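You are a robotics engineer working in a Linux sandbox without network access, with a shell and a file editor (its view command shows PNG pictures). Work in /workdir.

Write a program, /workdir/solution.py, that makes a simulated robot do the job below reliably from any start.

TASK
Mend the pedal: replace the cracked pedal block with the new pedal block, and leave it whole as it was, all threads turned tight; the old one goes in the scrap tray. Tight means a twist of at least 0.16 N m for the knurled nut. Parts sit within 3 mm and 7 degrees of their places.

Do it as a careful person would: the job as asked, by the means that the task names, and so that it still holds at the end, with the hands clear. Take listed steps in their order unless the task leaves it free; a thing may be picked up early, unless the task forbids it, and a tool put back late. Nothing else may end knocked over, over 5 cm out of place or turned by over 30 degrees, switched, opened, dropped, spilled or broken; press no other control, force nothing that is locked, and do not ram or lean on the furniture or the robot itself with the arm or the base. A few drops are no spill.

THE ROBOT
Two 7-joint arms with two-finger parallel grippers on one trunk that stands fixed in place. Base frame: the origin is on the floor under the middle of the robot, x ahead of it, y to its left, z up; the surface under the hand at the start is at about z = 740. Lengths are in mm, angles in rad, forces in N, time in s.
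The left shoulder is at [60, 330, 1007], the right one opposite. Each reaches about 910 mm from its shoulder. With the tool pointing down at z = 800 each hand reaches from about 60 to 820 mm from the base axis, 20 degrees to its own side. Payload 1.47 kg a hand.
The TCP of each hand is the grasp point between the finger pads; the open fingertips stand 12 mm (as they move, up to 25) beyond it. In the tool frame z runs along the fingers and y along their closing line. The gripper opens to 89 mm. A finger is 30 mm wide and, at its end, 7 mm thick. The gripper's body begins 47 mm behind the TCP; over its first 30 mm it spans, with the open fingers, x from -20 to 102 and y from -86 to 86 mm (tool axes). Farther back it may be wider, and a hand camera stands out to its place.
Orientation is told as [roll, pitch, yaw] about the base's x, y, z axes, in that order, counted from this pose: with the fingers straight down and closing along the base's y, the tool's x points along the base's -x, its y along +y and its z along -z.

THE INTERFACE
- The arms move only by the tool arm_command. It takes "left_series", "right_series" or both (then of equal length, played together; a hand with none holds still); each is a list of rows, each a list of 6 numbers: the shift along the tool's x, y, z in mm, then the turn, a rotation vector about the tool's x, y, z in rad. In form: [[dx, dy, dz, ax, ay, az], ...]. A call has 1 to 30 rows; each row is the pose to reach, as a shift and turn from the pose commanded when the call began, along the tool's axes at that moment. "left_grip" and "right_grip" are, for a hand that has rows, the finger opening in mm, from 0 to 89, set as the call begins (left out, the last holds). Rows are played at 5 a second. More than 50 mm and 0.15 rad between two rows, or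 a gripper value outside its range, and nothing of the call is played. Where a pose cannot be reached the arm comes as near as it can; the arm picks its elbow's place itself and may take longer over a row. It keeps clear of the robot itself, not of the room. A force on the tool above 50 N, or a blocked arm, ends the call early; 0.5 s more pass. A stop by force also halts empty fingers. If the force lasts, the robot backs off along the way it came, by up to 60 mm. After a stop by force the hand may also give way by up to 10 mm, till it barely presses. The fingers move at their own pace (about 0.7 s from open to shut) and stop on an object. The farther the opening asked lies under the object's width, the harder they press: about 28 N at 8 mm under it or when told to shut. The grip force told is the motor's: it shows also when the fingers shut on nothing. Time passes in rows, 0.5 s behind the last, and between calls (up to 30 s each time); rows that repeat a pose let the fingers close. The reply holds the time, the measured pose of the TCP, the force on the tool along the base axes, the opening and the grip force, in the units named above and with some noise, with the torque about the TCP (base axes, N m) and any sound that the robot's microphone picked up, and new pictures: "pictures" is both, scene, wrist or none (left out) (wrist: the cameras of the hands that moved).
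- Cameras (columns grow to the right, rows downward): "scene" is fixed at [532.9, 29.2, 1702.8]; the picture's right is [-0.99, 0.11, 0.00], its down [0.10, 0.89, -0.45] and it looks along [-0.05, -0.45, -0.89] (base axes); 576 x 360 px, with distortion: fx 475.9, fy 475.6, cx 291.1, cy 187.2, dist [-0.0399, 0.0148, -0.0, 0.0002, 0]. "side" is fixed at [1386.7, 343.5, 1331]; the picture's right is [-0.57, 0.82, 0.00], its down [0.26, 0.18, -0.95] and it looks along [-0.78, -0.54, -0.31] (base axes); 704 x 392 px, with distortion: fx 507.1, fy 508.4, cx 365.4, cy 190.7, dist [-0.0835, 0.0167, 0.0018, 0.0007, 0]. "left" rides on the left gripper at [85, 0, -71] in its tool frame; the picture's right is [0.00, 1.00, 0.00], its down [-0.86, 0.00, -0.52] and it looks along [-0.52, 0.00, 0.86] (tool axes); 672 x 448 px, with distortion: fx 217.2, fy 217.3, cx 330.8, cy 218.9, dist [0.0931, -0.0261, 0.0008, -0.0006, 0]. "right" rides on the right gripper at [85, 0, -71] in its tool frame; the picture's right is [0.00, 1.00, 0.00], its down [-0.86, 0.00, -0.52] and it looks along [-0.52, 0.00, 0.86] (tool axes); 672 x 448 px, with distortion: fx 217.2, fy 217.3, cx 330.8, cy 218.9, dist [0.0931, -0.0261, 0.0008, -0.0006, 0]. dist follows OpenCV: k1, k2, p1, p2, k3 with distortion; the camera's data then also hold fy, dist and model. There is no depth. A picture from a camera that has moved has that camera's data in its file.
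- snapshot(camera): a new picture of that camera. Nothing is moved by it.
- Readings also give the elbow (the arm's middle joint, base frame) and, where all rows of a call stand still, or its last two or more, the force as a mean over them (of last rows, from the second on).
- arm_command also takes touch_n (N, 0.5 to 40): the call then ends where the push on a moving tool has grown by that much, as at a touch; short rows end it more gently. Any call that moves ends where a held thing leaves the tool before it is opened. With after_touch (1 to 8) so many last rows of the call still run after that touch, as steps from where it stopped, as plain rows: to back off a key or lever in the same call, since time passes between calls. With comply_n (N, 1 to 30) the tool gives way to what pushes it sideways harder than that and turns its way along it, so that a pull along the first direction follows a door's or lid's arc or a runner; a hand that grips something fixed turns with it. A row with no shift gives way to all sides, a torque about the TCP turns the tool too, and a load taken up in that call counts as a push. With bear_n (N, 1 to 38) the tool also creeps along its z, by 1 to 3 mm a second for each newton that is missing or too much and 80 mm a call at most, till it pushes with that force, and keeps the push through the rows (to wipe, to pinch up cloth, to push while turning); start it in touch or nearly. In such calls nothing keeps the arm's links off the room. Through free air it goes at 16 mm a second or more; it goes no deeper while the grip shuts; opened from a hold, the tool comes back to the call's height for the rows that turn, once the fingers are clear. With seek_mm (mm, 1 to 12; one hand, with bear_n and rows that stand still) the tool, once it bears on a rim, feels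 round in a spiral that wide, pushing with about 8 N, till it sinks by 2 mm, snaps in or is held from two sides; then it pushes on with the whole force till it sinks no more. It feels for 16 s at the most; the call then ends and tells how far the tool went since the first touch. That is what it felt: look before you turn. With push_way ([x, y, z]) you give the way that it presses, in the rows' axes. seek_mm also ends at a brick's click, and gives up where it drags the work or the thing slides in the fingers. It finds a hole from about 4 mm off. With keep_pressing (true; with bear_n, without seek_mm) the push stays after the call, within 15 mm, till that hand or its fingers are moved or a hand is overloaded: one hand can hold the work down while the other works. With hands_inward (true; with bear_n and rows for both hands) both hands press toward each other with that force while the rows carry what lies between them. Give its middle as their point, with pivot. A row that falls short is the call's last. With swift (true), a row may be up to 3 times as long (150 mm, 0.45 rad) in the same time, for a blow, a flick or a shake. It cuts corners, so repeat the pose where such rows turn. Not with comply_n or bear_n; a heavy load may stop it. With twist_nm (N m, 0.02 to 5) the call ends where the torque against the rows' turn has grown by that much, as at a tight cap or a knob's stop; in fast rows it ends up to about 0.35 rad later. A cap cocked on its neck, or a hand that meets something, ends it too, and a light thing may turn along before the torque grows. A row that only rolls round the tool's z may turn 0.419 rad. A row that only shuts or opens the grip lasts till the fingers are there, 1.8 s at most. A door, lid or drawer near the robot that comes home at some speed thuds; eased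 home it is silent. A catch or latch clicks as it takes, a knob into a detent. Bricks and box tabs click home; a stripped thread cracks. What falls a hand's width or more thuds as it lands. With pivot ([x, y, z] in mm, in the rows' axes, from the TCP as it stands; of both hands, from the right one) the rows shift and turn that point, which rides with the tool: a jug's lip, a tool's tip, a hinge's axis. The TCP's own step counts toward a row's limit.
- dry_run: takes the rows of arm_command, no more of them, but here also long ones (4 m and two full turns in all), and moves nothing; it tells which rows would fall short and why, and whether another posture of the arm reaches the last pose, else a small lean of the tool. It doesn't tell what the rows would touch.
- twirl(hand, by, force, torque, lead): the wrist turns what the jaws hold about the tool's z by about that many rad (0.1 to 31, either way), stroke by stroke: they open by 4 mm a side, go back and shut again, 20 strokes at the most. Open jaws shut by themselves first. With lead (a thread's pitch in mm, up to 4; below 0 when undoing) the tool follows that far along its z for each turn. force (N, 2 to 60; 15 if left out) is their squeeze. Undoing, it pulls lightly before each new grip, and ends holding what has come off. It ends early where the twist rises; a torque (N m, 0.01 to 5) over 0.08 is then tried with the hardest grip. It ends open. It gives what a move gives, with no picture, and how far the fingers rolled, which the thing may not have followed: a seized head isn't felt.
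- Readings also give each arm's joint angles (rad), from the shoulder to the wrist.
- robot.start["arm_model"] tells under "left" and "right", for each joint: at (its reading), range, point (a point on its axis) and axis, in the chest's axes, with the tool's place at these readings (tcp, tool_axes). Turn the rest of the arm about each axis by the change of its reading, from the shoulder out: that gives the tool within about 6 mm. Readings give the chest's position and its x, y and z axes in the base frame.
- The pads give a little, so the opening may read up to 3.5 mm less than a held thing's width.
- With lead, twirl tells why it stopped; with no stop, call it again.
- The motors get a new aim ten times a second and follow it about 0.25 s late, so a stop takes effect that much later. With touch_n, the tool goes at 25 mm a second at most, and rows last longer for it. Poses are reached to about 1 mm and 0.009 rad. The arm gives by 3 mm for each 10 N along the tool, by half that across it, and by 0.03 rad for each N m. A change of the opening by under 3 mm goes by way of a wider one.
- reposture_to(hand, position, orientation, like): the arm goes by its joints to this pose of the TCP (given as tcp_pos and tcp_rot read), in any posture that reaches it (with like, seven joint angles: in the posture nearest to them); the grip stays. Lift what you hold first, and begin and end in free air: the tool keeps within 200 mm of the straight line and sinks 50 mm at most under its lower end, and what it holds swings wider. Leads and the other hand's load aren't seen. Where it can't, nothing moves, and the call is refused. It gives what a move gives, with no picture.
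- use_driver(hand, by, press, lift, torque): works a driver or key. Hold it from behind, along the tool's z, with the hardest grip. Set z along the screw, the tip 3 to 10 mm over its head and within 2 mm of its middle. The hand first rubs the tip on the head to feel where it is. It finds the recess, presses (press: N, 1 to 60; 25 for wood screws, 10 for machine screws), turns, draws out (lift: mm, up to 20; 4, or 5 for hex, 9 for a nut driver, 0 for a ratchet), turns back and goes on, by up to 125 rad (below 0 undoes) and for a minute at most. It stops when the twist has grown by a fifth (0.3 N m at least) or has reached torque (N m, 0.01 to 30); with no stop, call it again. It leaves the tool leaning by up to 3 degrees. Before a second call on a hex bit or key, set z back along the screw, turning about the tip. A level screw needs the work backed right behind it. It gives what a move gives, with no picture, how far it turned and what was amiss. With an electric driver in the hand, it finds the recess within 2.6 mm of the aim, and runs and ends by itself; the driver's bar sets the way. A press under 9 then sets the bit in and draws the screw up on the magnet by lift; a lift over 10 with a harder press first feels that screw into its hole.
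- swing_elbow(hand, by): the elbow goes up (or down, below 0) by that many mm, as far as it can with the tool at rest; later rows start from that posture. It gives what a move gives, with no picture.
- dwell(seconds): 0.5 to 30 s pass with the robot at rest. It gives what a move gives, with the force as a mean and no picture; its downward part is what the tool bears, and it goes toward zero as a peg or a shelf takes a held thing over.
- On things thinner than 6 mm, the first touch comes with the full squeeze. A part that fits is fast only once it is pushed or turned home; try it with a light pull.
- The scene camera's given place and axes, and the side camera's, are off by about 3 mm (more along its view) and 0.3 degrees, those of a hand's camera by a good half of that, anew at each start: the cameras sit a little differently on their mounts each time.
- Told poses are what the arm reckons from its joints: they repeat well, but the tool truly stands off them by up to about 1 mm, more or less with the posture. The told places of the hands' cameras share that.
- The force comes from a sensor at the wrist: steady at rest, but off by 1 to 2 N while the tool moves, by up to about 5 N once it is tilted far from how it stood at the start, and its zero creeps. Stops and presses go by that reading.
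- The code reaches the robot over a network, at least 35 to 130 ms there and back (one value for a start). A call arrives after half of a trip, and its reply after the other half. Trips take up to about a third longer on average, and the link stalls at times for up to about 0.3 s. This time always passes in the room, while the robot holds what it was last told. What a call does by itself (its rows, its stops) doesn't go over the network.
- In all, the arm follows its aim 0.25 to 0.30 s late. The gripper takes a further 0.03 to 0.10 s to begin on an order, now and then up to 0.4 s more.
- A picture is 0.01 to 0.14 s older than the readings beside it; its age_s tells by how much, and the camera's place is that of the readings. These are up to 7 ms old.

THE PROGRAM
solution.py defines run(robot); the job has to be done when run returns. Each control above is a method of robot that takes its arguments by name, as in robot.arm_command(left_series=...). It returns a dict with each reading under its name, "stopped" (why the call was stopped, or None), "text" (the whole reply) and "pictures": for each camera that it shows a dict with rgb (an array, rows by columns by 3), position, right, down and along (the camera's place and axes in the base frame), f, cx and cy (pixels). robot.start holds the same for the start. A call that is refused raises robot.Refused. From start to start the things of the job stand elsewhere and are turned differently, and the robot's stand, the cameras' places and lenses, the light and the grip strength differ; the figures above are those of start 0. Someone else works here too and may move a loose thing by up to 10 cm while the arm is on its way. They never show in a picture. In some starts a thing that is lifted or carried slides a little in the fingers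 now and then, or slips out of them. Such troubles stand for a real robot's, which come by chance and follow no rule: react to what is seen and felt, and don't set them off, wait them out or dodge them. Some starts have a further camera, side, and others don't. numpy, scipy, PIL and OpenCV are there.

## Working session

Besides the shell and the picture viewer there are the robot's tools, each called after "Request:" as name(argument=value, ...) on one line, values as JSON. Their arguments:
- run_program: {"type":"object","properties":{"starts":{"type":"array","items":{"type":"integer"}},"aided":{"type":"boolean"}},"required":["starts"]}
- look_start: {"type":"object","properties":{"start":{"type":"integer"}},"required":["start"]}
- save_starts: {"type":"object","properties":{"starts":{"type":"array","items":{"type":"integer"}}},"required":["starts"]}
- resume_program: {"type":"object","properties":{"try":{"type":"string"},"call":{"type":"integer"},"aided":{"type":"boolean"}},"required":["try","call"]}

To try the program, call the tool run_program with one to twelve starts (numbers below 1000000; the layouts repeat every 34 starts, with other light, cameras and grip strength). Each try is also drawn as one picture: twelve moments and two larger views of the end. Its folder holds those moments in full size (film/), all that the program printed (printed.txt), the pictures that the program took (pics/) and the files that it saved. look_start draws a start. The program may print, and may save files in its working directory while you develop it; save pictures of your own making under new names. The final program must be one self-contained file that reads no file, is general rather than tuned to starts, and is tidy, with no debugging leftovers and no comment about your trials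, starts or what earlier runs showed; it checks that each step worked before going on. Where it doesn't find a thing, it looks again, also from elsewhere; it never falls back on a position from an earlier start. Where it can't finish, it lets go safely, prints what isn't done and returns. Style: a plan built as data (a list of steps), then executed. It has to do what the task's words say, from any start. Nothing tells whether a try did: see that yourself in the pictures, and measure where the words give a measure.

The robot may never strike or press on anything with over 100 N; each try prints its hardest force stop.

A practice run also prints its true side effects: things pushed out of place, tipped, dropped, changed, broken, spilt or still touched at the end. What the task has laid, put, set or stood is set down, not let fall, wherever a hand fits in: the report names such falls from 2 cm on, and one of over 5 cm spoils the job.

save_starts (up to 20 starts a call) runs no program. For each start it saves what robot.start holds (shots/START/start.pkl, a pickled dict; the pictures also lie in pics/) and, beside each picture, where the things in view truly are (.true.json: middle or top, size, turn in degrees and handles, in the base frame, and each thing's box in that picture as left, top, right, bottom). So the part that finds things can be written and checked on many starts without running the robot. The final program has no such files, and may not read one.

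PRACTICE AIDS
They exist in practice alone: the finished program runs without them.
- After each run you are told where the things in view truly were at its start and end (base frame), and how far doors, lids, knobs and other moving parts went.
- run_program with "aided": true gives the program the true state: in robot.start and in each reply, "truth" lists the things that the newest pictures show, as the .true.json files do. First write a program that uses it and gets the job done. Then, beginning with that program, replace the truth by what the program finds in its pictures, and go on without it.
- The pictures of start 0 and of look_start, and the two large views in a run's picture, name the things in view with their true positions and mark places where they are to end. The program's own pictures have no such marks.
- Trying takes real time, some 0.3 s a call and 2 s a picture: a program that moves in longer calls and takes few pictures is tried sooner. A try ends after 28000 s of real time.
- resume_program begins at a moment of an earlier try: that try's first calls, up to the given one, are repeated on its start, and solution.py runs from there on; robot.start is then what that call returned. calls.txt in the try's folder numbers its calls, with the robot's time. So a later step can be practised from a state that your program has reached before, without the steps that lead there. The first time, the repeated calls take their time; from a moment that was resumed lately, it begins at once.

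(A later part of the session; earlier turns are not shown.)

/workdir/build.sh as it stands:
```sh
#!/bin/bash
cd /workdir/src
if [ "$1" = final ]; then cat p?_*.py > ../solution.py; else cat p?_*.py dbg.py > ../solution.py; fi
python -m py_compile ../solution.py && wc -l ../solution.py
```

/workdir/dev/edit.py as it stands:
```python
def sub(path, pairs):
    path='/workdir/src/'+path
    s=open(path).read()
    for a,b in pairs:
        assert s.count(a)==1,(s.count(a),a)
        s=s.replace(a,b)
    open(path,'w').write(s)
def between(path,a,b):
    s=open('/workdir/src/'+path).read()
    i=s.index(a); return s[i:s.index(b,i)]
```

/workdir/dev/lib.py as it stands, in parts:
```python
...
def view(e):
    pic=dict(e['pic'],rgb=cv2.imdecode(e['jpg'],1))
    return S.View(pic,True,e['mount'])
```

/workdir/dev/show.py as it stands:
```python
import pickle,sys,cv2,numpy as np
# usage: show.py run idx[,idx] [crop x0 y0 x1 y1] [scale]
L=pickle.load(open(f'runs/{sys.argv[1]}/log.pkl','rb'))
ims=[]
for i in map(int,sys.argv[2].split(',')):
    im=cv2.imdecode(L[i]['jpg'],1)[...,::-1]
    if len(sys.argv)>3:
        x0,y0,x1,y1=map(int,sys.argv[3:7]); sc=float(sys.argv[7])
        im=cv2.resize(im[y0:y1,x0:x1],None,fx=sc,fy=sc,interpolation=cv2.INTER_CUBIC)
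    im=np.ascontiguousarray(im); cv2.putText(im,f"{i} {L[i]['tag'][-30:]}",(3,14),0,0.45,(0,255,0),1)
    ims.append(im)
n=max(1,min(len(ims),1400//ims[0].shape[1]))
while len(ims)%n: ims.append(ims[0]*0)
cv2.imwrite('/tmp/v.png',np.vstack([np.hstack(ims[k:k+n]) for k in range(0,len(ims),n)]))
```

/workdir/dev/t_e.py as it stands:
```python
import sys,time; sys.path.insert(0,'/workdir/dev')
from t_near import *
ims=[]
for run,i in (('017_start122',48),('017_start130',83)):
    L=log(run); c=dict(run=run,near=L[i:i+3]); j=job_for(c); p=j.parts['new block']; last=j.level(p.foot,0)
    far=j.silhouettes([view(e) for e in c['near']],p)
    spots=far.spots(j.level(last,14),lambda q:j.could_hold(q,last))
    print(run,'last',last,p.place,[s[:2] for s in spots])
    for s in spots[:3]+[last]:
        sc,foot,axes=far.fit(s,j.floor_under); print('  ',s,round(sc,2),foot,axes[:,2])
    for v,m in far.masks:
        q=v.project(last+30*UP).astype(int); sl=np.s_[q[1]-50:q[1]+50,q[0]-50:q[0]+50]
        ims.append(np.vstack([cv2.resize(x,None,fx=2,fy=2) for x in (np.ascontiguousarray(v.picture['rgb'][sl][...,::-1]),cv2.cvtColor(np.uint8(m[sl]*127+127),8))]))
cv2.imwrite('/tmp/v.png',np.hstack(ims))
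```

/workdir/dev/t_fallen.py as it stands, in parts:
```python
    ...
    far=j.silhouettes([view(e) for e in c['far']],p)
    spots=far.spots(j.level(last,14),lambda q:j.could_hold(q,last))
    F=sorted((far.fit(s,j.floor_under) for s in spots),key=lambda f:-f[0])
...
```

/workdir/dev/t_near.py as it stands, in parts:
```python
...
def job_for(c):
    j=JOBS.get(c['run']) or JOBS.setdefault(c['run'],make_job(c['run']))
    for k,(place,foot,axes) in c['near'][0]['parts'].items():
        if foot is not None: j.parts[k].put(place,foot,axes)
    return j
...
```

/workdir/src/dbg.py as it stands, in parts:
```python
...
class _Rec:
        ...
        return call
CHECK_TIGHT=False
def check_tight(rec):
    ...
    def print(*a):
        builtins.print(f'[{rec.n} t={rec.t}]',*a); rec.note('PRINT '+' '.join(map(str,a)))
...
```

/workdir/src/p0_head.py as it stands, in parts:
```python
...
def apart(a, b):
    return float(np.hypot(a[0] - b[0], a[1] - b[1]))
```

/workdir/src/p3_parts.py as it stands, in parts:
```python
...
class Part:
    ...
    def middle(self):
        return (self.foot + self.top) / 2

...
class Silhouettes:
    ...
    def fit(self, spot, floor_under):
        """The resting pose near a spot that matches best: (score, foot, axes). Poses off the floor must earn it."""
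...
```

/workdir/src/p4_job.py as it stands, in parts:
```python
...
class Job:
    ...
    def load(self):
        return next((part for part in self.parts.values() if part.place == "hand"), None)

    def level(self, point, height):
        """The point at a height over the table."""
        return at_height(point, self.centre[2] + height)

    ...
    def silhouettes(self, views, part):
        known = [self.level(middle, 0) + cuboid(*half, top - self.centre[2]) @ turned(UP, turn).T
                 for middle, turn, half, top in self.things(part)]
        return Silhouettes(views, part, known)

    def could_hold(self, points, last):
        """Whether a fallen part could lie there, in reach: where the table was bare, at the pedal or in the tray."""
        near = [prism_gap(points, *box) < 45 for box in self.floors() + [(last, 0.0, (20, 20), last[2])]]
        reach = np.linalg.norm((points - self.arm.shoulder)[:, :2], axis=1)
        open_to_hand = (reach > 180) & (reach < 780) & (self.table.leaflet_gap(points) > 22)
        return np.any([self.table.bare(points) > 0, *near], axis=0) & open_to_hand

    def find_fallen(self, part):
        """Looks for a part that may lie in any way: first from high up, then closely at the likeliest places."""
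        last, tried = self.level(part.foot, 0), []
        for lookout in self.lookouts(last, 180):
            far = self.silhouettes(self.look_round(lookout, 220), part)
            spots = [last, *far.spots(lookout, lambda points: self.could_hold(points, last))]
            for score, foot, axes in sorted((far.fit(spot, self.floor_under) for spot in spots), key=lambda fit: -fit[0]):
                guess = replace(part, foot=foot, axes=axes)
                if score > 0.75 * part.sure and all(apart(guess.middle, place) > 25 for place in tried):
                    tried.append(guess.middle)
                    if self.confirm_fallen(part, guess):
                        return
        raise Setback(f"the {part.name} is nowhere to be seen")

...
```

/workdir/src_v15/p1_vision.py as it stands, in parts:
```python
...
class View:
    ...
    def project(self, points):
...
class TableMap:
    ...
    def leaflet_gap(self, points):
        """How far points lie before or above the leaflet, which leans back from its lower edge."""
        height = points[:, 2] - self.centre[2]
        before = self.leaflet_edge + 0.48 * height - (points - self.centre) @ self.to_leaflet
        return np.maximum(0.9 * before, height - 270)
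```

```bash
cd /workdir && sed -i 's/spots=far.spots(j.level(last,14),/spots=[last]+far.spots(last,/' dev/t_fallen.py && (python dev/t_fallen.py nut > /tmp/a.txt & python dev/t_fallen.py cracked > /tmp/b.txt; wait); cat /tmp/a.txt; echo; cat /tmp/b.txt
```

```text
117 t0 z749 ok=1 far 1.69* 1.63* 0.47 0.46 12s | near 1.86 [0. 0. 0.] t0
117 t0 z749 ok=1 far 1.63* 1.57* 0.48 0.46 12s | near 1.63 [-0.  1.  0.] t0
117 t90 z751 ok=1 far 1.34* 0.47 0.41 0.40 11s | near 1.57 [ 1. -1.  1.] t90
117 t90 z751 ok=1 far 1.16* 1.15* 0.51 0.47 12s | near 1.25 [ 1. -1.  1.] t90
118 t0 z749 ok=1 far 1.93* 0.57 0.44 0.37 11s | near 1.87 [ 0. -1.  1.] t0
118 t0 z749 ok=1 far 1.80* 1.76* 0.56 0.44 10s | near 1.60 [ 0. -0.  1.] t0
118 t90 z751 ok=1 far 1.57* 0.71 0.56 0.40 11s | near 1.54 [ 0. -1.  1.] t90
119 t0 z749 ok=1 far 1.48* 0.58 0.41 0.37 11s | near 1.92 [ 1.  0. -0.] t0
122 t180 z749 ok=1 far 1.44* 0.57 0.54 0.48 10s | near 1.60 [-1. -0.  2.] t180
122 t0 z749 ok=1 far 1.71* 0.46 0.38 0.38 11s | near 1.61 [-0.  0.  0.] t0
122 t0 z749 ok=1 far 1.86* 1.86* 0.56 0.50 11s | near 1.21 [-1. -1.  0.] t0
122 t0 z749 ok=1 far 1.91* 1.91* 0.79 0.57 10s | near 1.57 [ 0. -1.  0.] t0
124 t0 z749 ok=1 far 1.81* 1.80* 0.54 0.50 10s | near 1.82 [-1.  1.  1.] t0
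124 t90 z751 ok=1 far 1.58* 0.54 0.51 0.50 10s | near 1.57 [-2.  1.  1.] t90
124 t0 z749 ok=1 far 1.83* 1.82* 0.62 0.62 12s | near 1.93 [-1.  0.  1.] t0
124 t0 z749 ok=1 far 1.79* 1.76* 0.60 0.55 11s | near 1.90 [-1.  0.  1.] t0
124 t180 z749 ok=1 far 1.58* 0.58 0.56 0.45 11s | near 1.86 [-0.  0.  1.] t180
126 t180 z761 ok=1 far 0.98* 0.70 0.62 0.40 11s | near 0.72 [-0.  1.  0.] t180
126 t90 z751 ok=1 far 1.68* 0.63 0.53 0.43 11s | near 1.64 [-0. -0.  0.] t90
127 t180 z749 ok=1 far 1.82* 0.62 0.49 0.40 10s | near 1.93 [0. 0. 1.] t180
127 t180 z749 ok=1 far 1.76* 1.76* 0.55 0.42 11s | near 1.86 [0. 0. 1.] t180
127 t90 z751 ok=1 far 1.21* 0.77 0.60 0.60 10s | near 1.75 [1. 0. 1.] t90
128 t90 z751 ok=1 far 1.54* 0.47 0.46 0.42 10s | near 1.75 [-1. -1.  0.] t90
128 t180 z749 ok=1 far 1.82* 0.56 0.44 0.44 10s | near 1.60 [-0.  0. -0.] t180
129 t180 z749 ok=1 far 1.67* 0.57 0.42 0.39 11s | near 1.84 [-0. -0.  2.] t180
129 t180 z749 ok=1 far 1.86* 1.86* 0.99 0.55 12s | near 1.88 [1. 1. 2.] t180
129 t0 z749 ok=1 far 1.70* 0.52 0.43 0.42 12s | near 1.95 [0. 0. 1.] t0
129 t180 z749 ok=1 far 1.54* 0.76 0.57 0.40 12s | near 1.87 [0. 0. 1.] t180
130 t0 z749 ok=1 far 1.18* 0.54 0.49 0.42 12s | near 1.86 [-0.  0.  1.] t0
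130 t0 z749 ok=1 far 1.94* 1.94* 0.50 0.48 13s | near 1.88 [ 0. -0.  1.] t0
130 t0 z749 ok=1 far 1.78* 1.78* 0.61 0.47 12s | near 1.93 [-1. -0.  1.] t0

117 t90 z752 ok=1 far 0.68* 0.63* 0.48 0.45 6s | near 0.88 [-0. -0.  0.] t90
118 t90 z756 ok=1 far 1.60* 1.60* 1.25* 0.61 7s | near 1.48 [-0.  0.  1.] t90
119 t90 z752 ok=1 far 0.62* 0.56 0.50 0.50 7s | near 0.55 [-3.  1. -0.] t90
120 t90 z752 ok=0 far 1.19* 1.13* 0.86* 0.66 7s | near 1.10 [-0.  2.  0.] t90
122 t90 z752 ok=1 far 0.78* 0.78* 0.76* 0.76* 7s | near 0.84 [5. 0. 0.] t90
124 t60 z775 ok=1 far 1.35* 1.35* 1.34* 1.34* 7s | near 1.26 [ 1.  1. -0.] t60
127 t90 z756 ok=1 far 1.55* 1.54* 0.75 0.50 6s | near 1.56 [2. 1. 1.] t90
128 t65 z770 ok=1 far 1.36* 1.36* 0.63 0.37 7s | near 1.39 [-0. -0.  1.] t63
131 t64 z771 ok=1 far 1.58* 1.58* 0.56 0.45 7s | near 1.49 [-2.  0. -0.] t63
```

```bash
cd /workdir && cat > dev/t_d.py <<'E'
import sys,time; sys.path.insert(0,'/workdir/dev')
from t_near import *
np.set_printoptions(precision=0); ims=[]
for run,i,true in (('017_start120',60,[563,34,752.]),('017_start119',56,[505,34,789.])):
    L=log(run); c=dict(run=run,near=L[i:i+3]); j=job_for(c); p=j.parts['cracked block']; last=j.level(p.foot,0); true=np.array(true)
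    far=j.silhouettes([view(e) for e in c['near']],p)
    spots=[last]+far.spots(last,lambda q:j.could_hold(q,last))
    print(run,'last',last,'could',j.could_hold(true[None],last),'leaflet',j.table.leaflet_gap(j.level(true,0)[None]))
    F=sorted([far.fit(s,j.floor_under) for s in spots],key=lambda f:-f[0])[:4]+[far.fit(true,j.floor_under)]
    for sc,foot,axes in F: print('  ',round(sc,2),foot+36*axes[:,2]-true,'t%.0f'%np.degrees(np.arccos(axes[2,2])))
    row=[]
    for v,m in far.masks:
        q=v.project(true).astype(int); sl=np.s_[q[1]-90:q[1]+90,q[0]-90:q[0]+90]
        row+=[np.ascontiguousarray(v.picture['rgb'][sl][...,::-1]),cv2.cvtColor(np.uint8(m[sl]*127+127),8)]
    ims.append(np.hstack(row))
cv2.imwrite('/tmp/v.png',np.vstack(ims))
E
python dev/t_d.py
```

```text
017_start120 last [516.  47. 740.] could [ True] leaflet [45.]
   0.68 [-29. -77.   0.] t90
   0.49 [  2. -16.   0.] t90
   0.47 [-18.   3.  15.] t63
   0.47 [-18.   3.  15.] t63
   0.44 [-23.   5.  15.] t63
017_start119 last [484.   2. 739.] could [ True] leaflet [104.]
   0.74 [ -7.   3. -23.] t63
   0.74 [ -7.   4. -23.] t63
   0.74 [ -7.   4. -23.] t63
   0.74 [  9. -23. -23.] t63
   0.74 [ -8.   4. -23.] t63
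```

View /tmp/v.png

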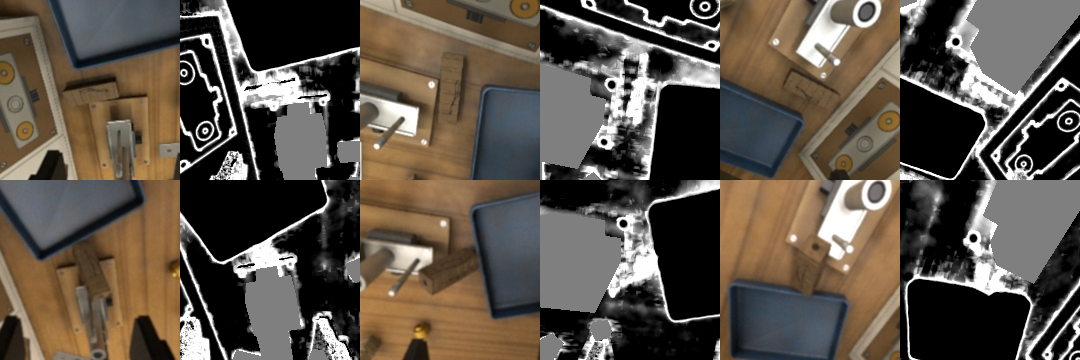

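```bash
cd /workdir && grep "PIC" runs/017_start130/trace.txt | awk '$1>=446 && $1<=516' | cut -c1-150 | awk '{print $1,$2,$(NF-3),$(NF-2),$(NF-1),$NF}'; python - <<'E'
import json,glob
for t in json.load(open(glob.glob('/workdir/shots/28/pics/*scene.true.json')[0])):
    if isinstance(t,dict) and 'seat' in t.get('name',''): print(t)
E
python dev/show.py 017_start130 1,72,82,85
```

```text
449 PIC69 [582.0, 101.0, 826.0] tilt=0
452 PIC70 [582.0, 101.0, 826.0] tilt=0
455 PIC71 [582.0, 101.0, 826.0] tilt=0
460 PIC72 [640.0, 372.0, 757.0] tilt=96
466 PIC73 [640.0, 372.0, 757.0] tilt=96
472 PIC74 [640.0, 372.0, 757.0] tilt=96
483 PIC75 off(tool)=[-0.4 -0.1 1.3] tilt=96
492 PIC76 [557.0, 283.0, 752.0] tilt=90
495 PIC77 [557.0, 283.0, 752.0] tilt=90
498 PIC78 [557.0, 283.0, 752.0] tilt=90
503 PIC79 [557.0, 283.0, 752.0] tilt=90
509 PIC80 [557.0, 283.0, 752.0] tilt=90
515 PIC81 [557.0, 283.0, 752.0] tilt=90
```

View /tmp/v.png

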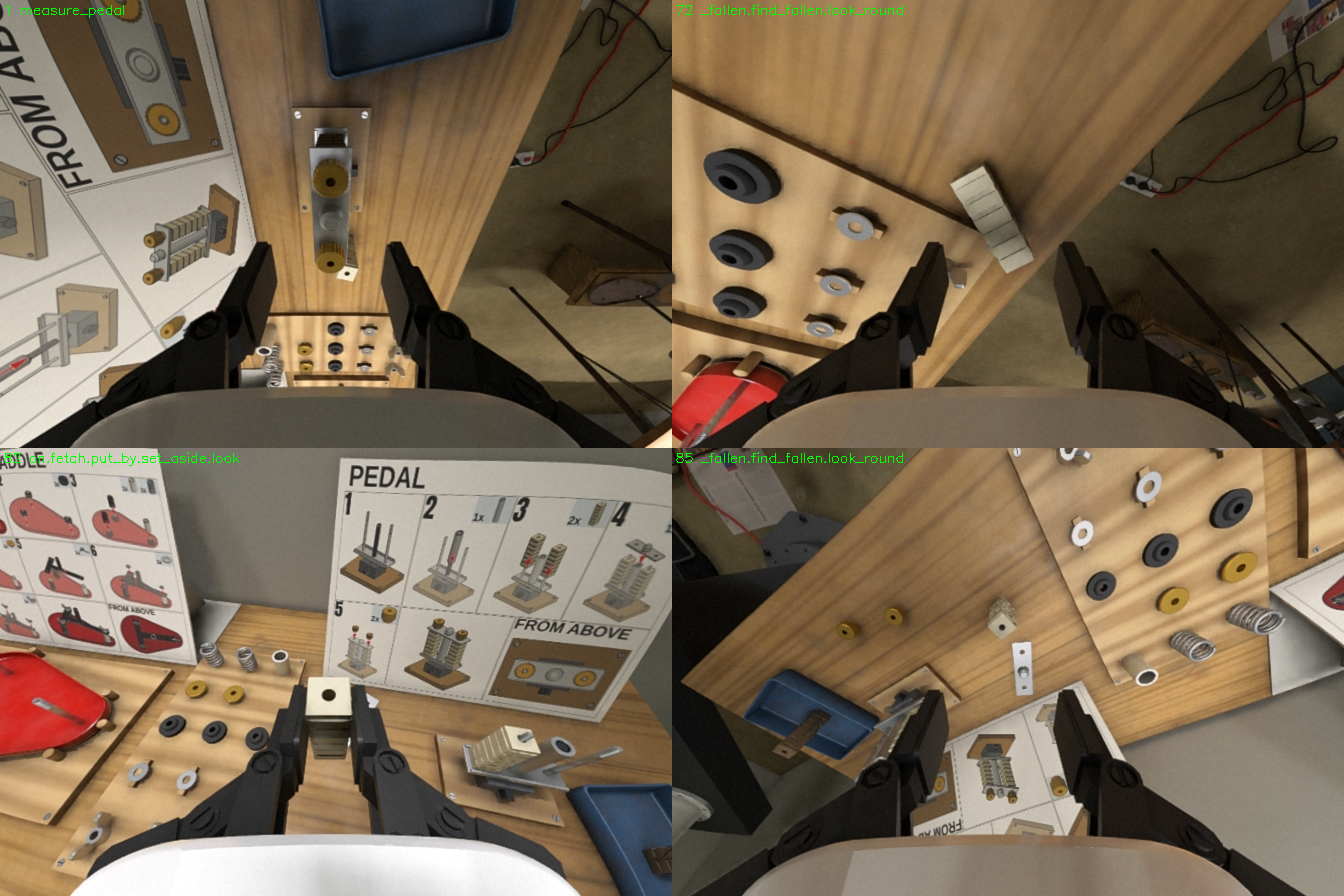

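```bash
cd /workdir && sed -i 's/^CHECK_TIGHT=False/CHECK_TIGHT=True/' src/dbg.py && ./build.sh && python dev/t_e.py | tail -12 | cut -c1-150
```

```text
1744 ../solution.py
017_start122 last [654.29 269.35 739.6 ] lost [array([654.29, 269.35]), array([732.29, 143.35]), array([834.29, 245.35]), array([729.29, 353.35]), arr
   [654.29 269.35 821.6 ] 1.17 [654.29 270.05 739.6 ] [0. 0. 1.]
   [732.29 143.35 821.6 ] 0.84 [720.63  89.71 751.6 ] [0.7  0.72 0.  ]
   [834.29 245.35 821.6 ] 0.28 [870.45 220.21 739.6 ] [0. 0. 1.]
   [654.29 269.35 739.6 ] 1.17 [654.29 270.05 739.6 ] [0. 0. 1.]
017_start130 last [666.54 257.88 741.  ] lost [array([666.54, 257.88]), array([723.54, 107.88]), array([750.54, 137.88]), array([729.54, 350.88]), arr
   [666.54 257.88 823.  ] 1.21 [666.54 257.88 741.  ] [0. 0. 1.]
   [723.54 107.88 823.  ] 0.69 [709.43  51.19 753.  ] [0.71 0.7  0.  ]
   [750.54 137.88 823.  ] 0.45 [745.12  85.13 751.69] [0.36 0.82 0.45]
   [666.54 257.88 741.  ] 1.21 [666.54 257.88 741.  ] [0. 0. 1.]
```

```bash
cd /workdir && cat > /tmp/e2.py <<'E'
import sys; sys.path.insert(0,'/workdir/dev')
from edit import *
sub('p4_job.py',[
('''                if score > 0.75 * part.sure and all(apart(guess.middle, place) > 25 for place in tried):
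''','''                untried = all(apart(guess.middle, place) > 25 for place in tried)
                if score > 0.75 * part.sure and untried and self.could_hold(guess.middle[None], last)[0]:
'''),
])
E
python /tmp/e2.py && ./build.sh
```

```text
1745 ../solution.py
```

Request:
run_program(starts=[153,166,168,169,137,143,147,148,167,149,150,159], aided=true)

```text
start 153: the program ran to its end; ended at 925 s after 417 calls; force stops 0; side effects: none; picture: runs/018_start153/film.png
truly, at the start (base frame, mm): pedal block middle [582.0, 101.0, 826.0], turned -135.0 degrees; pedal block middle [481.0, 237.0, 776.0], turned 79.0 degrees; pedal barrel middle [559.0, 78.0, 825.0], turned -135.0 degrees; pedal end plate middle [559.0, 78.0, 870.0], turned -135.0 degrees; knurled nut middle [582.0, 101.0, 874.0], turned -135.0 degrees; knurled nut middle [535.0, 54.0, 874.0], turned -135.0 degrees; cracked pedal block middle [535.0, 54.0, 826.0], turned -135.0 degrees; scrap tray top [449.0, -36.0, 744.0], turned -117.0 degrees; scrap tray middle [449.0, -36.0, 755.0], turned -117.0 degrees
truly, at the end (base frame, mm): pedal block middle [582.0, 101.0, 826.0], turned -135.0 degrees; pedal block middle [536.0, 54.0, 826.0], turned 135.0 degrees; pedal barrel middle [559.0, 78.0, 825.0], turned -135.0 degrees; pedal end plate middle [560.0, 78.0, 870.0], turned -135.0 degrees; knurled nut middle [582.0, 101.0, 874.0], turned 61.0 degrees; knurled nut middle [535.0, 54.0, 874.0], turned 78.0 degrees; cracked pedal block middle [444.0, -36.0, 780.0], turned 65.0 degrees; scrap tray top [449.0, -36.0, 744.0], turned -117.0 degrees; scrap tray middle [449.0, -36.0, 755.0], turned -117.0 degrees; leaflet middle [738.0, -36.0, 873.0], turned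 -135.0 degrees; saddle wing nut middle [687.0, 399.0, 760.0], turned -45.0 degrees; saddle washer middle [732.0, 354.0, 758.0], turned -135.0 degrees; rubber pad middle [776.0, 310.0, 755.0], turned -135.0 degrees
[235 t=515.6] screw on the first nut: the first nut isn't between the fingers
[272 t=588.0] screw on the first nut: the first nut is nowhere to be seen
[308 t=668.9] screw on the first nut: the first nut is nowhere to be seen
[344 t=748.5] screw on the first nut: the first nut is nowhere to be seen
[380 t=829.5] screw on the first nut: the first nut is nowhere to be seen
[416 t=913.8] screw on the first nut: the first nut is nowhere to be seen
[417 t=924.6] Not done: screw on the first nut; tighten the first nut; tighten the second nut; check the pedal and lift the hand clear

start 166: the program ran to its end; ended at 578 s after 280 calls; force stops 0; side effects: none; picture: runs/018_start166/film.png
truly, at the start (base frame, mm): pedal block middle [582.0, 101.0, 826.0], turned -135.0 degrees; pedal block middle [551.0, 242.0, 776.0], turned 160.0 degrees; pedal barrel middle [559.0, 78.0, 825.0], turned -135.0 degrees; pedal end plate middle [559.0, 78.0, 870.0], turned -135.0 degrees; knurled nut middle [582.0, 101.0, 874.0], turned -135.0 degrees; knurled nut middle [535.0, 54.0, 874.0], turned -135.0 degrees; cracked pedal block middle [535.0, 54.0, 826.0], turned -135.0 degrees; scrap tray top [437.0, 9.0, 744.0], turned -134.0 degrees; scrap tray middle [437.0, 9.0, 755.0], turned -134.0 degrees
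truly, at the end (base frame, mm): pedal block middle [582.0, 101.0, 826.0], turned -135.0 degrees; pedal block middle [535.0, 54.0, 826.0], turned -135.0 degrees; pedal barrel middle [559.0, 78.0, 825.0], turned -135.0 degrees; pedal end plate middle [559.0, 78.0, 870.0], turned -135.0 degrees; knurled nut middle [582.0, 101.0, 874.0], turned 49.0 degrees; knurled nut middle [535.0, 54.0, 874.0], turned 60.0 degrees; cracked pedal block middle [434.0, 3.0, 780.0], turned 138.0 degrees; scrap tray top [437.0, 9.0, 744.0], turned -134.0 degrees; leaflet middle [664.0, -59.0, 873.0], turned -134.0 degrees; scrap tray middle [437.0, 9.0, 755.0], turned -134.0 degrees; rubber pad middle [776.0, 310.0, 755.0], turned -135.0 degrees; saddle washer middle [732.0, 354.0, 758.0], turned -135.0 degrees; nose spacer middle [866.0, 221.0, 771.0], turned -135.0 degrees; saddle wing nut middle [687.0, 399.0, 760.0], turned -45.0 degrees; rubber pad middle [822.0, 355.0, 755.0], turned -135.0 degrees
[259 t=558.5] The pedal is mended, and the cracked block is in the scrap tray.
[269 t=568.3] TIGHT first nut 49.0 49.0 rolled 0.01 0.04 -0.09 True
[279 t=577.0] TIGHT second nut 60.0 60.0 rolled 0.02 0.0 -0.1 True

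start 168: the program ran to its end; ended at 915 s after 453 calls; force stops 2, the hardest at 59 N; side effects: none; picture: runs/018_start168/film.png
truly, at the start (base frame, mm): pedal block middle [582.0, 101.0, 826.0], turned -135.0 degrees; pedal block middle [457.0, 162.0, 776.0], turned -130.0 degrees; pedal barrel middle [559.0, 78.0, 825.0], turned -135.0 degrees; pedal end plate middle [559.0, 78.0, 870.0], turned -135.0 degrees; knurled nut middle [582.0, 101.0, 874.0], turned -135.0 degrees; knurled nut middle [535.0, 54.0, 874.0], turned -135.0 degrees; cracked pedal block middle [535.0, 54.0, 826.0], turned -135.0 degrees; scrap tray top [400.0, -23.0, 744.0], turned -140.0 degrees; scrap tray middle [400.0, -23.0, 755.0], turned -140.0 degrees; leaflet middle [720.0, -15.0, 873.0], turned -136.0 degrees
truly, at the end (base frame, mm): pedal block middle [582.0, 101.0, 826.0], turned -135.0 degrees; pedal block middle [536.0, 54.0, 826.0], turned -45.0 degrees; pedal barrel middle [559.0, 78.0, 825.0], turned -135.0 degrees; pedal end plate middle [558.0, 77.0, 870.0], turned -135.0 degrees; knurled nut middle [582.0, 101.0, 874.0], turned 82.0 degrees; knurled nut middle [535.0, 54.0, 874.0], turned 68.0 degrees; cracked pedal block middle [390.0, -34.0, 780.0], turned -142.0 degrees; scrap tray top [400.0, -23.0, 744.0], turned -140.0 degrees; leaflet middle [720.0, -15.0, 873.0], turned -136.0 degrees; scrap tray middle [400.0, -23.0, 755.0], turned -140.0 degrees; rubber pad middle [776.0, 310.0, 755.0], turned -135.0 degrees; saddle washer middle [732.0, 354.0, 758.0], turned -135.0 degrees; nose spacer middle [865.0, 221.0, 771.0], turned -135.0 degrees; saddle wing nut middle [687.0, 399.0, 760.0], turned -45.0 degrees; rubber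 pad middle [822.0, 355.0, 755.0], turned -135.0 degrees
[140 t=360.2] put on the new block: the new block doesn't go down on the rods
[141 t=362.3] put on the new block: the arm was stopped: stopped in row 5 (left hand): the force on the tool passed its limit at 59 N (the readings are from after the stop); the commanded pose is now the measured one
[142 t=364.1] put on the new block: the arm was stopped: stopped in row 3 (left hand): the force on the tool passed its limit at 57 N (the readings are from after the stop); the commanded pose is now the measured one
[145 t=369.1] put on the new block: the new block has left the fingers
[171 t=408.6] FOUND new block fallen tilt 90 ('pedal b', 90, [0, 0, 0])
[217 t=487.7] FOUND new block table tilt 0 None
[249 t=537.5] put on the end plate: the end plate has left the fingers
[276 t=579.7] FOUND end plate table tilt 0 ('pedal e', 0, [0, 0, 0])
[288 t=595.1] put on the end plate: the end plate has left the fingers
[315 t=641.0] FOUND end plate table tilt 0 ('pedal e', 0, [0, 0, 0])
[432 t=891.5] The pedal is mended, and the cracked block is in the scrap tray.
[442 t=901.0] TIGHT first nut 82.0 82.0 rolled 0.00 0.05 -0.05 True
[452 t=914.0] TIGHT second nut 68.0 68.0 rolled 0.16 0.0 -0.14 True

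start 169: the program ran to its end; ended at 727 s after 370 calls; force stops 0; side effects: none; picture: runs/018_start169/film.png
truly, at the start (base frame, mm): pedal block middle [617.0, 66.0, 826.0], turned -135.0 degrees; pedal block middle [547.0, 149.0, 776.0], turned -3.0 degrees; pedal barrel middle [594.0, 42.0, 825.0], turned -135.0 degrees; pedal end plate middle [594.0, 42.0, 870.0], turned -135.0 degrees; knurled nut middle [617.0, 66.0, 874.0], turned -135.0 degrees; knurled nut middle [571.0, 19.0, 874.0], turned -135.0 degrees; cracked pedal block middle [571.0, 19.0, 826.0], turned -135.0 degrees; scrap tray top [411.0, -24.0, 744.0], turned -134.0 degrees; scrap tray middle [411.0, -24.0, 755.0], turned -134.0 degrees; leaflet middle [726.0, -91.0, 873.0], turned -130.0 degrees
truly, at the end (base frame, mm): pedal block middle [617.0, 66.0, 826.0], turned -135.0 degrees; pedal block middle [571.0, 19.0, 826.0], turned 45.0 degrees; pedal barrel middle [594.0, 42.0, 825.0], turned -135.0 degrees; pedal end plate middle [594.0, 43.0, 870.0], turned -135.0 degrees; knurled nut middle [617.0, 66.0, 874.0], turned -161.0 degrees; knurled nut middle [571.0, 19.0, 874.0], turned 7.0 degrees; cracked pedal block middle [423.0, -42.0, 780.0], turned 134.0 degrees; scrap tray top [411.0, -24.0, 744.0], turned -134.0 degrees; leaflet middle [726.0, -91.0, 873.0], turned -130.0 degrees; scrap tray middle [411.0, -24.0, 755.0], turned -134.0 degrees; rubber pad middle [812.0, 274.0, 755.0], turned -135.0 degrees; saddle washer middle [767.0, 319.0, 758.0], turned -135.0 degrees; nose spacer middle [901.0, 185.0, 771.0], turned -135.0 degrees; saddle wing nut middle [723.0, 363.0, 760.0], turned -45.0 degrees; rubber pad middle [857.0, 320.0, 755.0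], turned -135.0 degrees
[92 t=207.1] take off the end plate: the end plate has left the fingers
[184 t=345.8] screw on the second nut: the second nut has left the fingers
[210 t=387.4] FOUND second nut fallen tilt 90 ('knurled', 90, [1, 0, 0])
[256 t=467.4] FOUND second nut table tilt 0 ('knurled', 0, [1, 0, 0])
[349 t=704.3] The pedal is mended, and the cracked block is in the scrap tray.
[359 t=712.8] TIGHT first nut -160.0 -161.0 rolled 0.01 0.01 -0.05 True
[369 t=725.6] TIGHT second nut 7.0 7.0 rolled 0.17 0.04 0.03 True

start 137: the program ran to its end; ended at 590 s after 277 calls; force stops 0; side effects: none; picture: runs/018_start137/film.png
truly, at the start (base frame, mm): pedal block middle [653.0, 101.0, 826.0], turned -135.0 degrees; pedal block middle [742.0, 115.0, 776.0], turned 160.0 degrees; pedal barrel middle [629.0, 78.0, 825.0], turned -135.0 degrees; pedal end plate middle [629.0, 78.0, 870.0], turned -135.0 degrees; knurled nut middle [653.0, 101.0, 874.0], turned -135.0 degrees; knurled nut middle [606.0, 54.0, 874.0], turned -135.0 degrees; cracked pedal block middle [606.0, 54.0, 826.0], turned -135.0 degrees; scrap tray top [543.0, 172.0, 744.0], turned 146.0 degrees; scrap tray middle [543.0, 172.0, 755.0], turned 146.0 degrees
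truly, at the end (base frame, mm): pedal block middle [653.0, 101.0, 826.0], turned -135.0 degrees; pedal block middle [605.0, 54.0, 826.0], turned -135.0 degrees; pedal barrel middle [629.0, 78.0, 825.0], turned -135.0 degrees; pedal end plate middle [630.0, 77.0, 870.0], turned -135.0 degrees; knurled nut middle [653.0, 101.0, 874.0], turned -5.0 degrees; knurled nut middle [606.0, 54.0, 874.0], turned -16.0 degrees; cracked pedal block middle [546.0, 180.0, 780.0], turned 177.0 degrees; scrap tray top [543.0, 172.0, 744.0], turned 146.0 degrees; leaflet middle [748.0, -76.0, 873.0], turned -136.0 degrees; scrap tray middle [543.0, 172.0, 755.0], turned 146.0 degrees; rubber pad middle [847.0, 310.0, 755.0], turned -135.0 degrees; saddle washer middle [803.0, 354.0, 758.0], turned -135.0 degrees; nose spacer middle [936.0, 221.0, 771.0], turned -135.0 degrees; saddle wing nut middle [758.0, 399.0, 760.0], turned -45.0 degrees; rubber pad middle [892.0, 355.0, 755.0], turned -135.0 degrees
[256 t=568.1] The pedal is mended, and the cracked block is in the scrap tray.
[266 t=577.6] TIGHT first nut -5.0 -5.0 rolled 0.01 0.04 -0.01 True
[276 t=588.6] TIGHT second nut -16.0 -16.0 rolled 0.06 -0.02 0.01 True

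start 143: the program ran to its end; ended at 592 s after 289 calls; force stops 0; side effects: none; picture: runs/018_start143/film.png
truly, at the start (base frame, mm): pedal block middle [390.0, 533.0, 826.0], turned -90.0 degrees; pedal block middle [451.0, 451.0, 776.0], turned -107.0 degrees; pedal barrel middle [390.0, 500.0, 825.0], turned -90.0 degrees; pedal end plate middle [390.0, 500.0, 870.0], turned -90.0 degrees; knurled nut middle [390.0, 533.0, 874.0], turned -90.0 degrees; knurled nut middle [390.0, 467.0, 874.0], turned -90.0 degrees; cracked pedal block middle [390.0, 467.0, 826.0], turned -90.0 degrees; scrap tray top [317.0, 375.0, 744.0], turned -101.0 degrees; leaflet middle [585.0, 482.0, 873.0], turned -92.0 degrees; scrap tray middle [317.0, 375.0, 755.0], turned -101.0 degrees
truly, at the end (base frame, mm): pedal block middle [390.0, 533.0, 826.0], turned -90.0 degrees; pedal block middle [391.0, 467.0, 826.0], turned -90.0 degrees; pedal barrel middle [390.0, 500.0, 825.0], turned -90.0 degrees; pedal end plate middle [391.0, 500.0, 870.0], turned -90.0 degrees; knurled nut middle [390.0, 533.0, 874.0], turned 140.0 degrees; knurled nut middle [390.0, 467.0, 874.0], turned 92.0 degrees; cracked pedal block middle [316.0, 365.0, 780.0], turned 173.0 degrees; scrap tray top [317.0, 375.0, 744.0], turned -101.0 degrees; scrap tray middle [317.0, 375.0, 755.0], turned -101.0 degrees; leaflet middle [585.0, 482.0, 873.0], turned -92.0 degrees; saddle washer middle [317.0, 818.0, 758.0], turned -90.0 degrees; nose spacer middle [506.0, 818.0, 771.0], turned -90.0 degrees; saddle wing nut middle [254.0, 818.0, 760.0], turned 0.0 degrees; rubber pad middle [380.0, 882.0, 755.0], turned -90.0 degrees
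  return _methods._mean(a, axis=axis, dtype=dtype,
  ret = ret.dtype.type(ret / rcount)
[268 t=568.8] The pedal is mended, and the cracked block is in the scrap tray.
[278 t=581.9] TIGHT first nut 141.0 140.0 rolled 0.22 0.03 -0.05 True
[288 t=591.2] TIGHT second nut 92.0 92.0 rolled 0.03 0.0 -0.06 True

start 147: the program ran to its end; ended at 711 s after 352 calls; force stops 0; side effects: none; picture: runs/018_start147/film.png
truly, at the start (base frame, mm): pedal block middle [582.0, 101.0, 826.0], turned -135.0 degrees; pedal block middle [593.0, 155.0, 776.0], turned -12.0 degrees; pedal barrel middle [559.0, 78.0, 825.0], turned -135.0 degrees; pedal end plate middle [559.0, 78.0, 870.0], turned -135.0 degrees; knurled nut middle [582.0, 101.0, 874.0], turned -135.0 degrees; knurled nut middle [535.0, 54.0, 874.0], turned -135.0 degrees; cracked pedal block middle [535.0, 54.0, 826.0], turned -135.0 degrees; scrap tray top [380.0, 21.0, 744.0], turned -116.0 degrees; scrap tray middle [380.0, 21.0, 755.0], turned -116.0 degrees
truly, at the end (base frame, mm): pedal block middle [582.0, 101.0, 826.0], turned -135.0 degrees; pedal block middle [535.0, 54.0, 826.0], turned -45.0 degrees; pedal barrel middle [559.0, 78.0, 825.0], turned -135.0 degrees; pedal end plate middle [559.0, 77.0, 870.0], turned -135.0 degrees; knurled nut middle [582.0, 101.0, 874.0], turned 78.0 degrees; knurled nut middle [535.0, 54.0, 874.0], turned -19.0 degrees; cracked pedal block middle [379.0, 20.0, 780.0], turned 64.0 degrees; scrap tray top [380.0, 21.0, 744.0], turned -116.0 degrees; leaflet middle [732.0, -14.0, 873.0], turned -140.0 degrees; scrap tray middle [380.0, 21.0, 755.0], turned -116.0 degrees; rubber pad middle [776.0, 310.0, 755.0], turned -135.0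 degrees; saddle washer middle [732.0, 354.0, 758.0], turned -135.0 degrees; nose spacer middle [866.0, 221.0, 771.0], turned -135.0 degrees; saddle wing nut middle [687.0, 399.0, 760.0], turned -45.0 degrees; rubber pad middle [822.0, 355.0, 755.0], turned -135.0 degrees
[193 t=372.0] screw on the second nut: the second nut stands where the hand can't take it as usual
[240 t=455.6] FOUND second nut table tilt 0 ('knurled', 0, [0, -1, 1])
[331 t=688.1] The pedal is mended, and the cracked block is in the scrap tray.
[341 t=697.6] TIGHT first nut 78.0 78.0 rolled 0.01 0.05 -0.08 True
[351 t=709.5] TIGHT second nut -19.0 -19.0 rolled 0.11 0.01 -0.08 True

start 148: the program ran to its end; ended at 727 s after 351 calls; force stops 0; side effects: none; picture: runs/018_start148/film.png
truly, at the start (base frame, mm): pedal block middle [483.0, -390.0, 826.0], turned 180.0 degrees; pedal block middle [452.0, -449.0, 776.0], turned 94.0 degrees; pedal barrel middle [450.0, -390.0, 825.0], turned -180.0 degrees; pedal end plate middle [450.0, -390.0, 870.0], turned 180.0 degrees; knurled nut middle [483.0, -390.0, 874.0], turned -180.0 degrees; knurled nut middle [417.0, -390.0, 874.0], turned -180.0 degrees; cracked pedal block middle [417.0, -390.0, 826.0], turned 180.0 degrees; scrap tray top [271.0, -384.0, 744.0], turned -168.0 degrees; leaflet middle [481.0, -592.0, 873.0], turned -178.0 degrees; scrap tray middle [271.0, -384.0, 755.0], turned -168.0 degrees
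truly, at the end (base frame, mm): pedal block middle [483.0, -390.0, 826.0], turned 180.0 degrees; pedal block middle [417.0, -390.0, 826.0], turned -90.0 degrees; pedal barrel middle [450.0, -390.0, 825.0], turned -180.0 degrees; pedal end plate middle [451.0, -390.0, 870.0], turned -180.0 degrees; knurled nut middle [483.0, -390.0, 874.0], turned 158.0 degrees; knurled nut middle [417.0, -390.0, 874.0], turned -1.0 degrees; cracked pedal block middle [270.0, -381.0, 780.0], turned -151.0 degrees; scrap tray top [271.0, -384.0, 744.0], turned -168.0 degrees; leaflet middle [481.0, -592.0, 873.0], turned -178.0 degrees; scrap tray middle [271.0, -384.0, 755.0], turned -168.0 degrees; rubber pad middle [768.0, -380.0, 755.0], turned 180.0 degrees; saddle washer middle [768.0, -317.0, 758.0], turned -180.0 degrees; nose spacer middle [768.0, -506.0, 771.0], turned -180.0 degrees; saddle wing nut middle [768.0, -254.0, 760.0], turned -90.0 degrees; rubber pad middle [832.0, -380.0, 755.0], turned 180.0 degrees
  return _methods._mean(a, axis=axis, dtype=dtype,
  ret = ret.dtype.type(ret / rcount)
[330 t=698.9] The pedal is mended, and the cracked block is in the scrap tray.
[340 t=714.0] TIGHT first nut 158.0 158.0 rolled 0.44 0.06 0.14 False
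[350 t=726.0] TIGHT second nut 0.0 -1.0 rolled 0.09 0.0 -0.04 True

start 167: the program ran to its end; ended at 604 s after 295 calls; force stops 0; side effects: none; picture: runs/018_start167/film.png
truly, at the start (base frame, mm): pedal block middle [653.0, 30.0, 826.0], turned -135.0 degrees; pedal block middle [554.0, -38.0, 776.0], turned 7.0 degrees; pedal barrel middle [629.0, 7.0, 825.0], turned -135.0 degrees; pedal end plate middle [629.0, 7.0, 870.0], turned -135.0 degrees; knurled nut middle [653.0, 30.0, 874.0], turned -135.0 degrees; knurled nut middle [606.0, -16.0, 874.0], turned -135.0 degrees; cracked pedal block middle [606.0, -16.0, 826.0], turned -135.0 degrees; scrap tray top [484.0, -95.0, 744.0], turned -135.0 degrees; scrap tray middle [484.0, -95.0, 755.0], turned -135.0 degrees; leaflet middle [729.0, -146.0, 873.0], turned -137.0 degrees
truly, at the end (base frame, mm): pedal block middle [653.0, 30.0, 826.0], turned -135.0 degrees; pedal block middle [606.0, -17.0, 826.0], turned 45.0 degrees; pedal barrel middle [629.0, 7.0, 825.0], turned -135.0 degrees; pedal end plate middle [630.0, 7.0, 870.0], turned -135.0 degrees; knurled nut middle [653.0, 30.0, 874.0], turned 17.0 degrees; knurled nut middle [606.0, -16.0, 874.0], turned 26.0 degrees; cracked pedal block middle [476.0, -103.0, 780.0], turned 134.0 degrees; scrap tray top [484.0, -95.0, 744.0], turned -135.0 degrees; leaflet middle [729.0, -146.0, 873.0], turned -137.0 degrees; scrap tray middle [484.0, -95.0, 755.0], turned -135.0 degrees; rubber pad middle [847.0, 239.0, 755.0], turned -135.0 degrees; saddle washer middle [803.0, 284.0, 758.0], turned -135.0 degrees; nose spacer middle [936.0, 150.0, 771.0], turned -135.0 degrees; saddle wing nut middle [758.0, 328.0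, 760.0], turned -45.0 degrees; rubber pad middle [892.0, 284.0, 755.0], turned -135.0 degrees
[274 t=583.5] The pedal is mended, and the cracked block is in the scrap tray.
[284 t=593.8] TIGHT first nut 17.0 17.0 rolled 0.02 -0.01 -0.16 True
[294 t=602.8] TIGHT second nut 26.0 26.0 rolled 0.01 0.0 -0.06 True

start 149: the program ran to its end; ended at 627 s after 298 calls; force stops 0; side effects: none; picture: runs/018_start149/film.png
truly, at the start (base frame, mm): pedal block middle [688.0, -5.0, 826.0], turned -135.0 degrees; pedal block middle [677.0, 98.0, 776.0], turned -11.0 degrees; pedal barrel middle [665.0, -28.0, 825.0], turned -135.0 degrees; pedal end plate middle [665.0, -28.0, 870.0], turned -135.0 degrees; knurled nut middle [688.0, -5.0, 874.0], turned -135.0 degrees; knurled nut middle [641.0, -52.0, 874.0], turned -135.0 degrees; cracked pedal block middle [641.0, -52.0, 826.0], turned -135.0 degrees; scrap tray top [539.0, -91.0, 744.0], turned -160.0 degrees
truly, at the end (base frame, mm): pedal block middle [688.0, -5.0, 826.0], turned -135.0 degrees; pedal block middle [642.0, -52.0, 826.0], turned 45.0 degrees; pedal barrel middle [665.0, -28.0, 825.0], turned -135.0 degrees; pedal end plate middle [664.0, -28.0, 870.0], turned -135.0 degrees; knurled nut middle [688.0, -5.0, 874.0], turned 71.0 degrees; knurled nut middle [641.0, -52.0, 874.0], turned 5.0 degrees; cracked pedal block middle [536.0, -100.0, 780.0], turned -126.0 degrees; scrap tray top [539.0, -91.0, 744.0], turned -160.0 degrees; leaflet middle [775.0, -159.0, 873.0], turned -138.0 degrees; scrap tray middle [539.0, -91.0, 755.0], turned -160.0 degrees; rubber pad middle [882.0, 204.0, 755.0], turned -135.0 degrees; saddle washer middle [838.0, 248.0, 758.0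], turned -135.0 degrees; nose spacer middle [972.0, 115.0, 771.0], turned -135.0 degrees; saddle wing nut middle [793.0, 293.0, 760.0], turned -45.0 degrees; rubber pad middle [928.0, 249.0, 755.0], turned -135.0 degrees
[277 t=601.5] The pedal is mended, and the cracked block is in the scrap tray.
[287 t=613.6] TIGHT first nut 71.0 71.0 rolled 0.10 -0.03 -0.1 True
[297 t=626.3] TIGHT second nut 6.0 5.0 rolled 0.19 0.0 -0.1 True

start 150: the program ran to its end; ended at 595 s after 293 calls; force stops 0; side effects: none; picture: runs/018_start150/film.png
truly, at the start (base frame, mm): pedal block middle [653.0, 30.0, 826.0], turned -135.0 degrees; pedal block middle [783.0, 140.0, 776.0], turned 22.0 degrees; pedal barrel middle [629.0, 7.0, 825.0], turned -135.0 degrees; pedal end plate middle [629.0, 7.0, 870.0], turned -135.0 degrees; knurled nut middle [653.0, 30.0, 874.0], turned -135.0 degrees; knurled nut middle [606.0, -16.0, 874.0], turned -135.0 degrees; cracked pedal block middle [606.0, -16.0, 826.0], turned -135.0 degrees; scrap tray top [446.0, -29.0, 744.0], turned -158.0 degrees; scrap tray middle [446.0, -29.0, 755.0], turned -158.0 degrees
truly, at the end (base frame, mm): pedal block middle [653.0, 30.0, 826.0], turned -135.0 degrees; pedal block middle [606.0, -16.0, 826.0], turned 44.0 degrees; pedal barrel middle [629.0, 7.0, 825.0], turned -135.0 degrees; pedal end plate middle [630.0, 7.0, 870.0], turned -135.0 degrees; knurled nut middle [653.0, 30.0, 874.0], turned 14.0 degrees; knurled nut middle [606.0, -16.0, 874.0], turned 11.0 degrees; cracked pedal block middle [450.0, -38.0, 780.0], turned 165.0 degrees; scrap tray top [446.0, -29.0, 744.0], turned -158.0 degrees; leaflet middle [741.0, -154.0, 873.0], turned -136.0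 degrees; scrap tray middle [446.0, -29.0, 755.0], turned -158.0 degrees; rubber pad middle [847.0, 239.0, 755.0], turned -135.0 degrees; saddle washer middle [803.0, 284.0, 758.0], turned -135.0 degrees; nose spacer middle [936.0, 150.0, 771.0], turned -135.0 degrees; saddle wing nut middle [758.0, 328.0, 760.0], turned -45.0 degrees; rubber pad middle [892.0, 284.0, 755.0], turned -135.0 degrees
[272 t=572.3] The pedal is mended, and the cracked block is in the scrap tray.
[282 t=582.3] TIGHT first nut 14.0 14.0 rolled 0.05 -0.03 0.0 True
[292 t=593.8] TIGHT second nut 11.0 11.0 rolled 0.10 -0.05 -0.08 True

start 159: the program ran to its end; ended at 625 s after 302 calls; force stops 0; side effects: none; picture: runs/018_start159/film.png
truly, at the start (base frame, mm): pedal block middle [688.0, 66.0, 826.0], turned -135.0 degrees; pedal block middle [781.0, 79.0, 776.0], turned 104.0 degrees; pedal barrel middle [665.0, 42.0, 825.0], turned -135.0 degrees; pedal end plate middle [665.0, 42.0, 870.0], turned -135.0 degrees; knurled nut middle [688.0, 66.0, 874.0], turned -135.0 degrees; knurled nut middle [641.0, 19.0, 874.0], turned -135.0 degrees; cracked pedal block middle [641.0, 19.0, 826.0], turned -135.0 degrees; scrap tray top [596.0, 115.0, 744.0], turned 133.0 degrees
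truly, at the end (base frame, mm): pedal block middle [688.0, 66.0, 826.0], turned -135.0 degrees; pedal block middle [642.0, 19.0, 826.0], turned -135.0 degrees; pedal barrel middle [665.0, 42.0, 825.0], turned -135.0 degrees; pedal end plate middle [664.0, 43.0, 870.0], turned 45.0 degrees; knurled nut middle [688.0, 66.0, 874.0], turned 56.0 degrees; knurled nut middle [641.0, 19.0, 874.0], turned 3.0 degrees; cracked pedal block middle [590.0, 108.0, 780.0], turned -145.0 degrees; scrap tray top [596.0, 115.0, 744.0], turned 133.0 degrees; scrap tray middle [596.0, 115.0, 755.0], turned 133.0 degrees; leaflet middle [794.0, -113.0, 873.0], turned -134.0 degrees; rubber pad middle [882.0, 274.0, 755.0], turned -135.0 degrees; saddle washer middle [838.0, 319.0, 758.0], turned -135.0 degrees; nose spacer middle [972.0, 185.0, 771.0], turned -135.0 degrees; saddle wing nut middle [793.0, 363.0, 760.0], turned -45.0 degrees; rubber pad middle [928.0, 320.0, 755.0], turned -135.0 degrees
[281 t=600.7] The pedal is mended, and the cracked block is in the scrap tray.
[291 t=610.5] TIGHT first nut 56.0 56.0 rolled 0.01 0.04 -0.08 True
[301 t=624.3] TIGHT second nut 4.0 3.0 rolled 0.23 0.01 -0.01 True
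```

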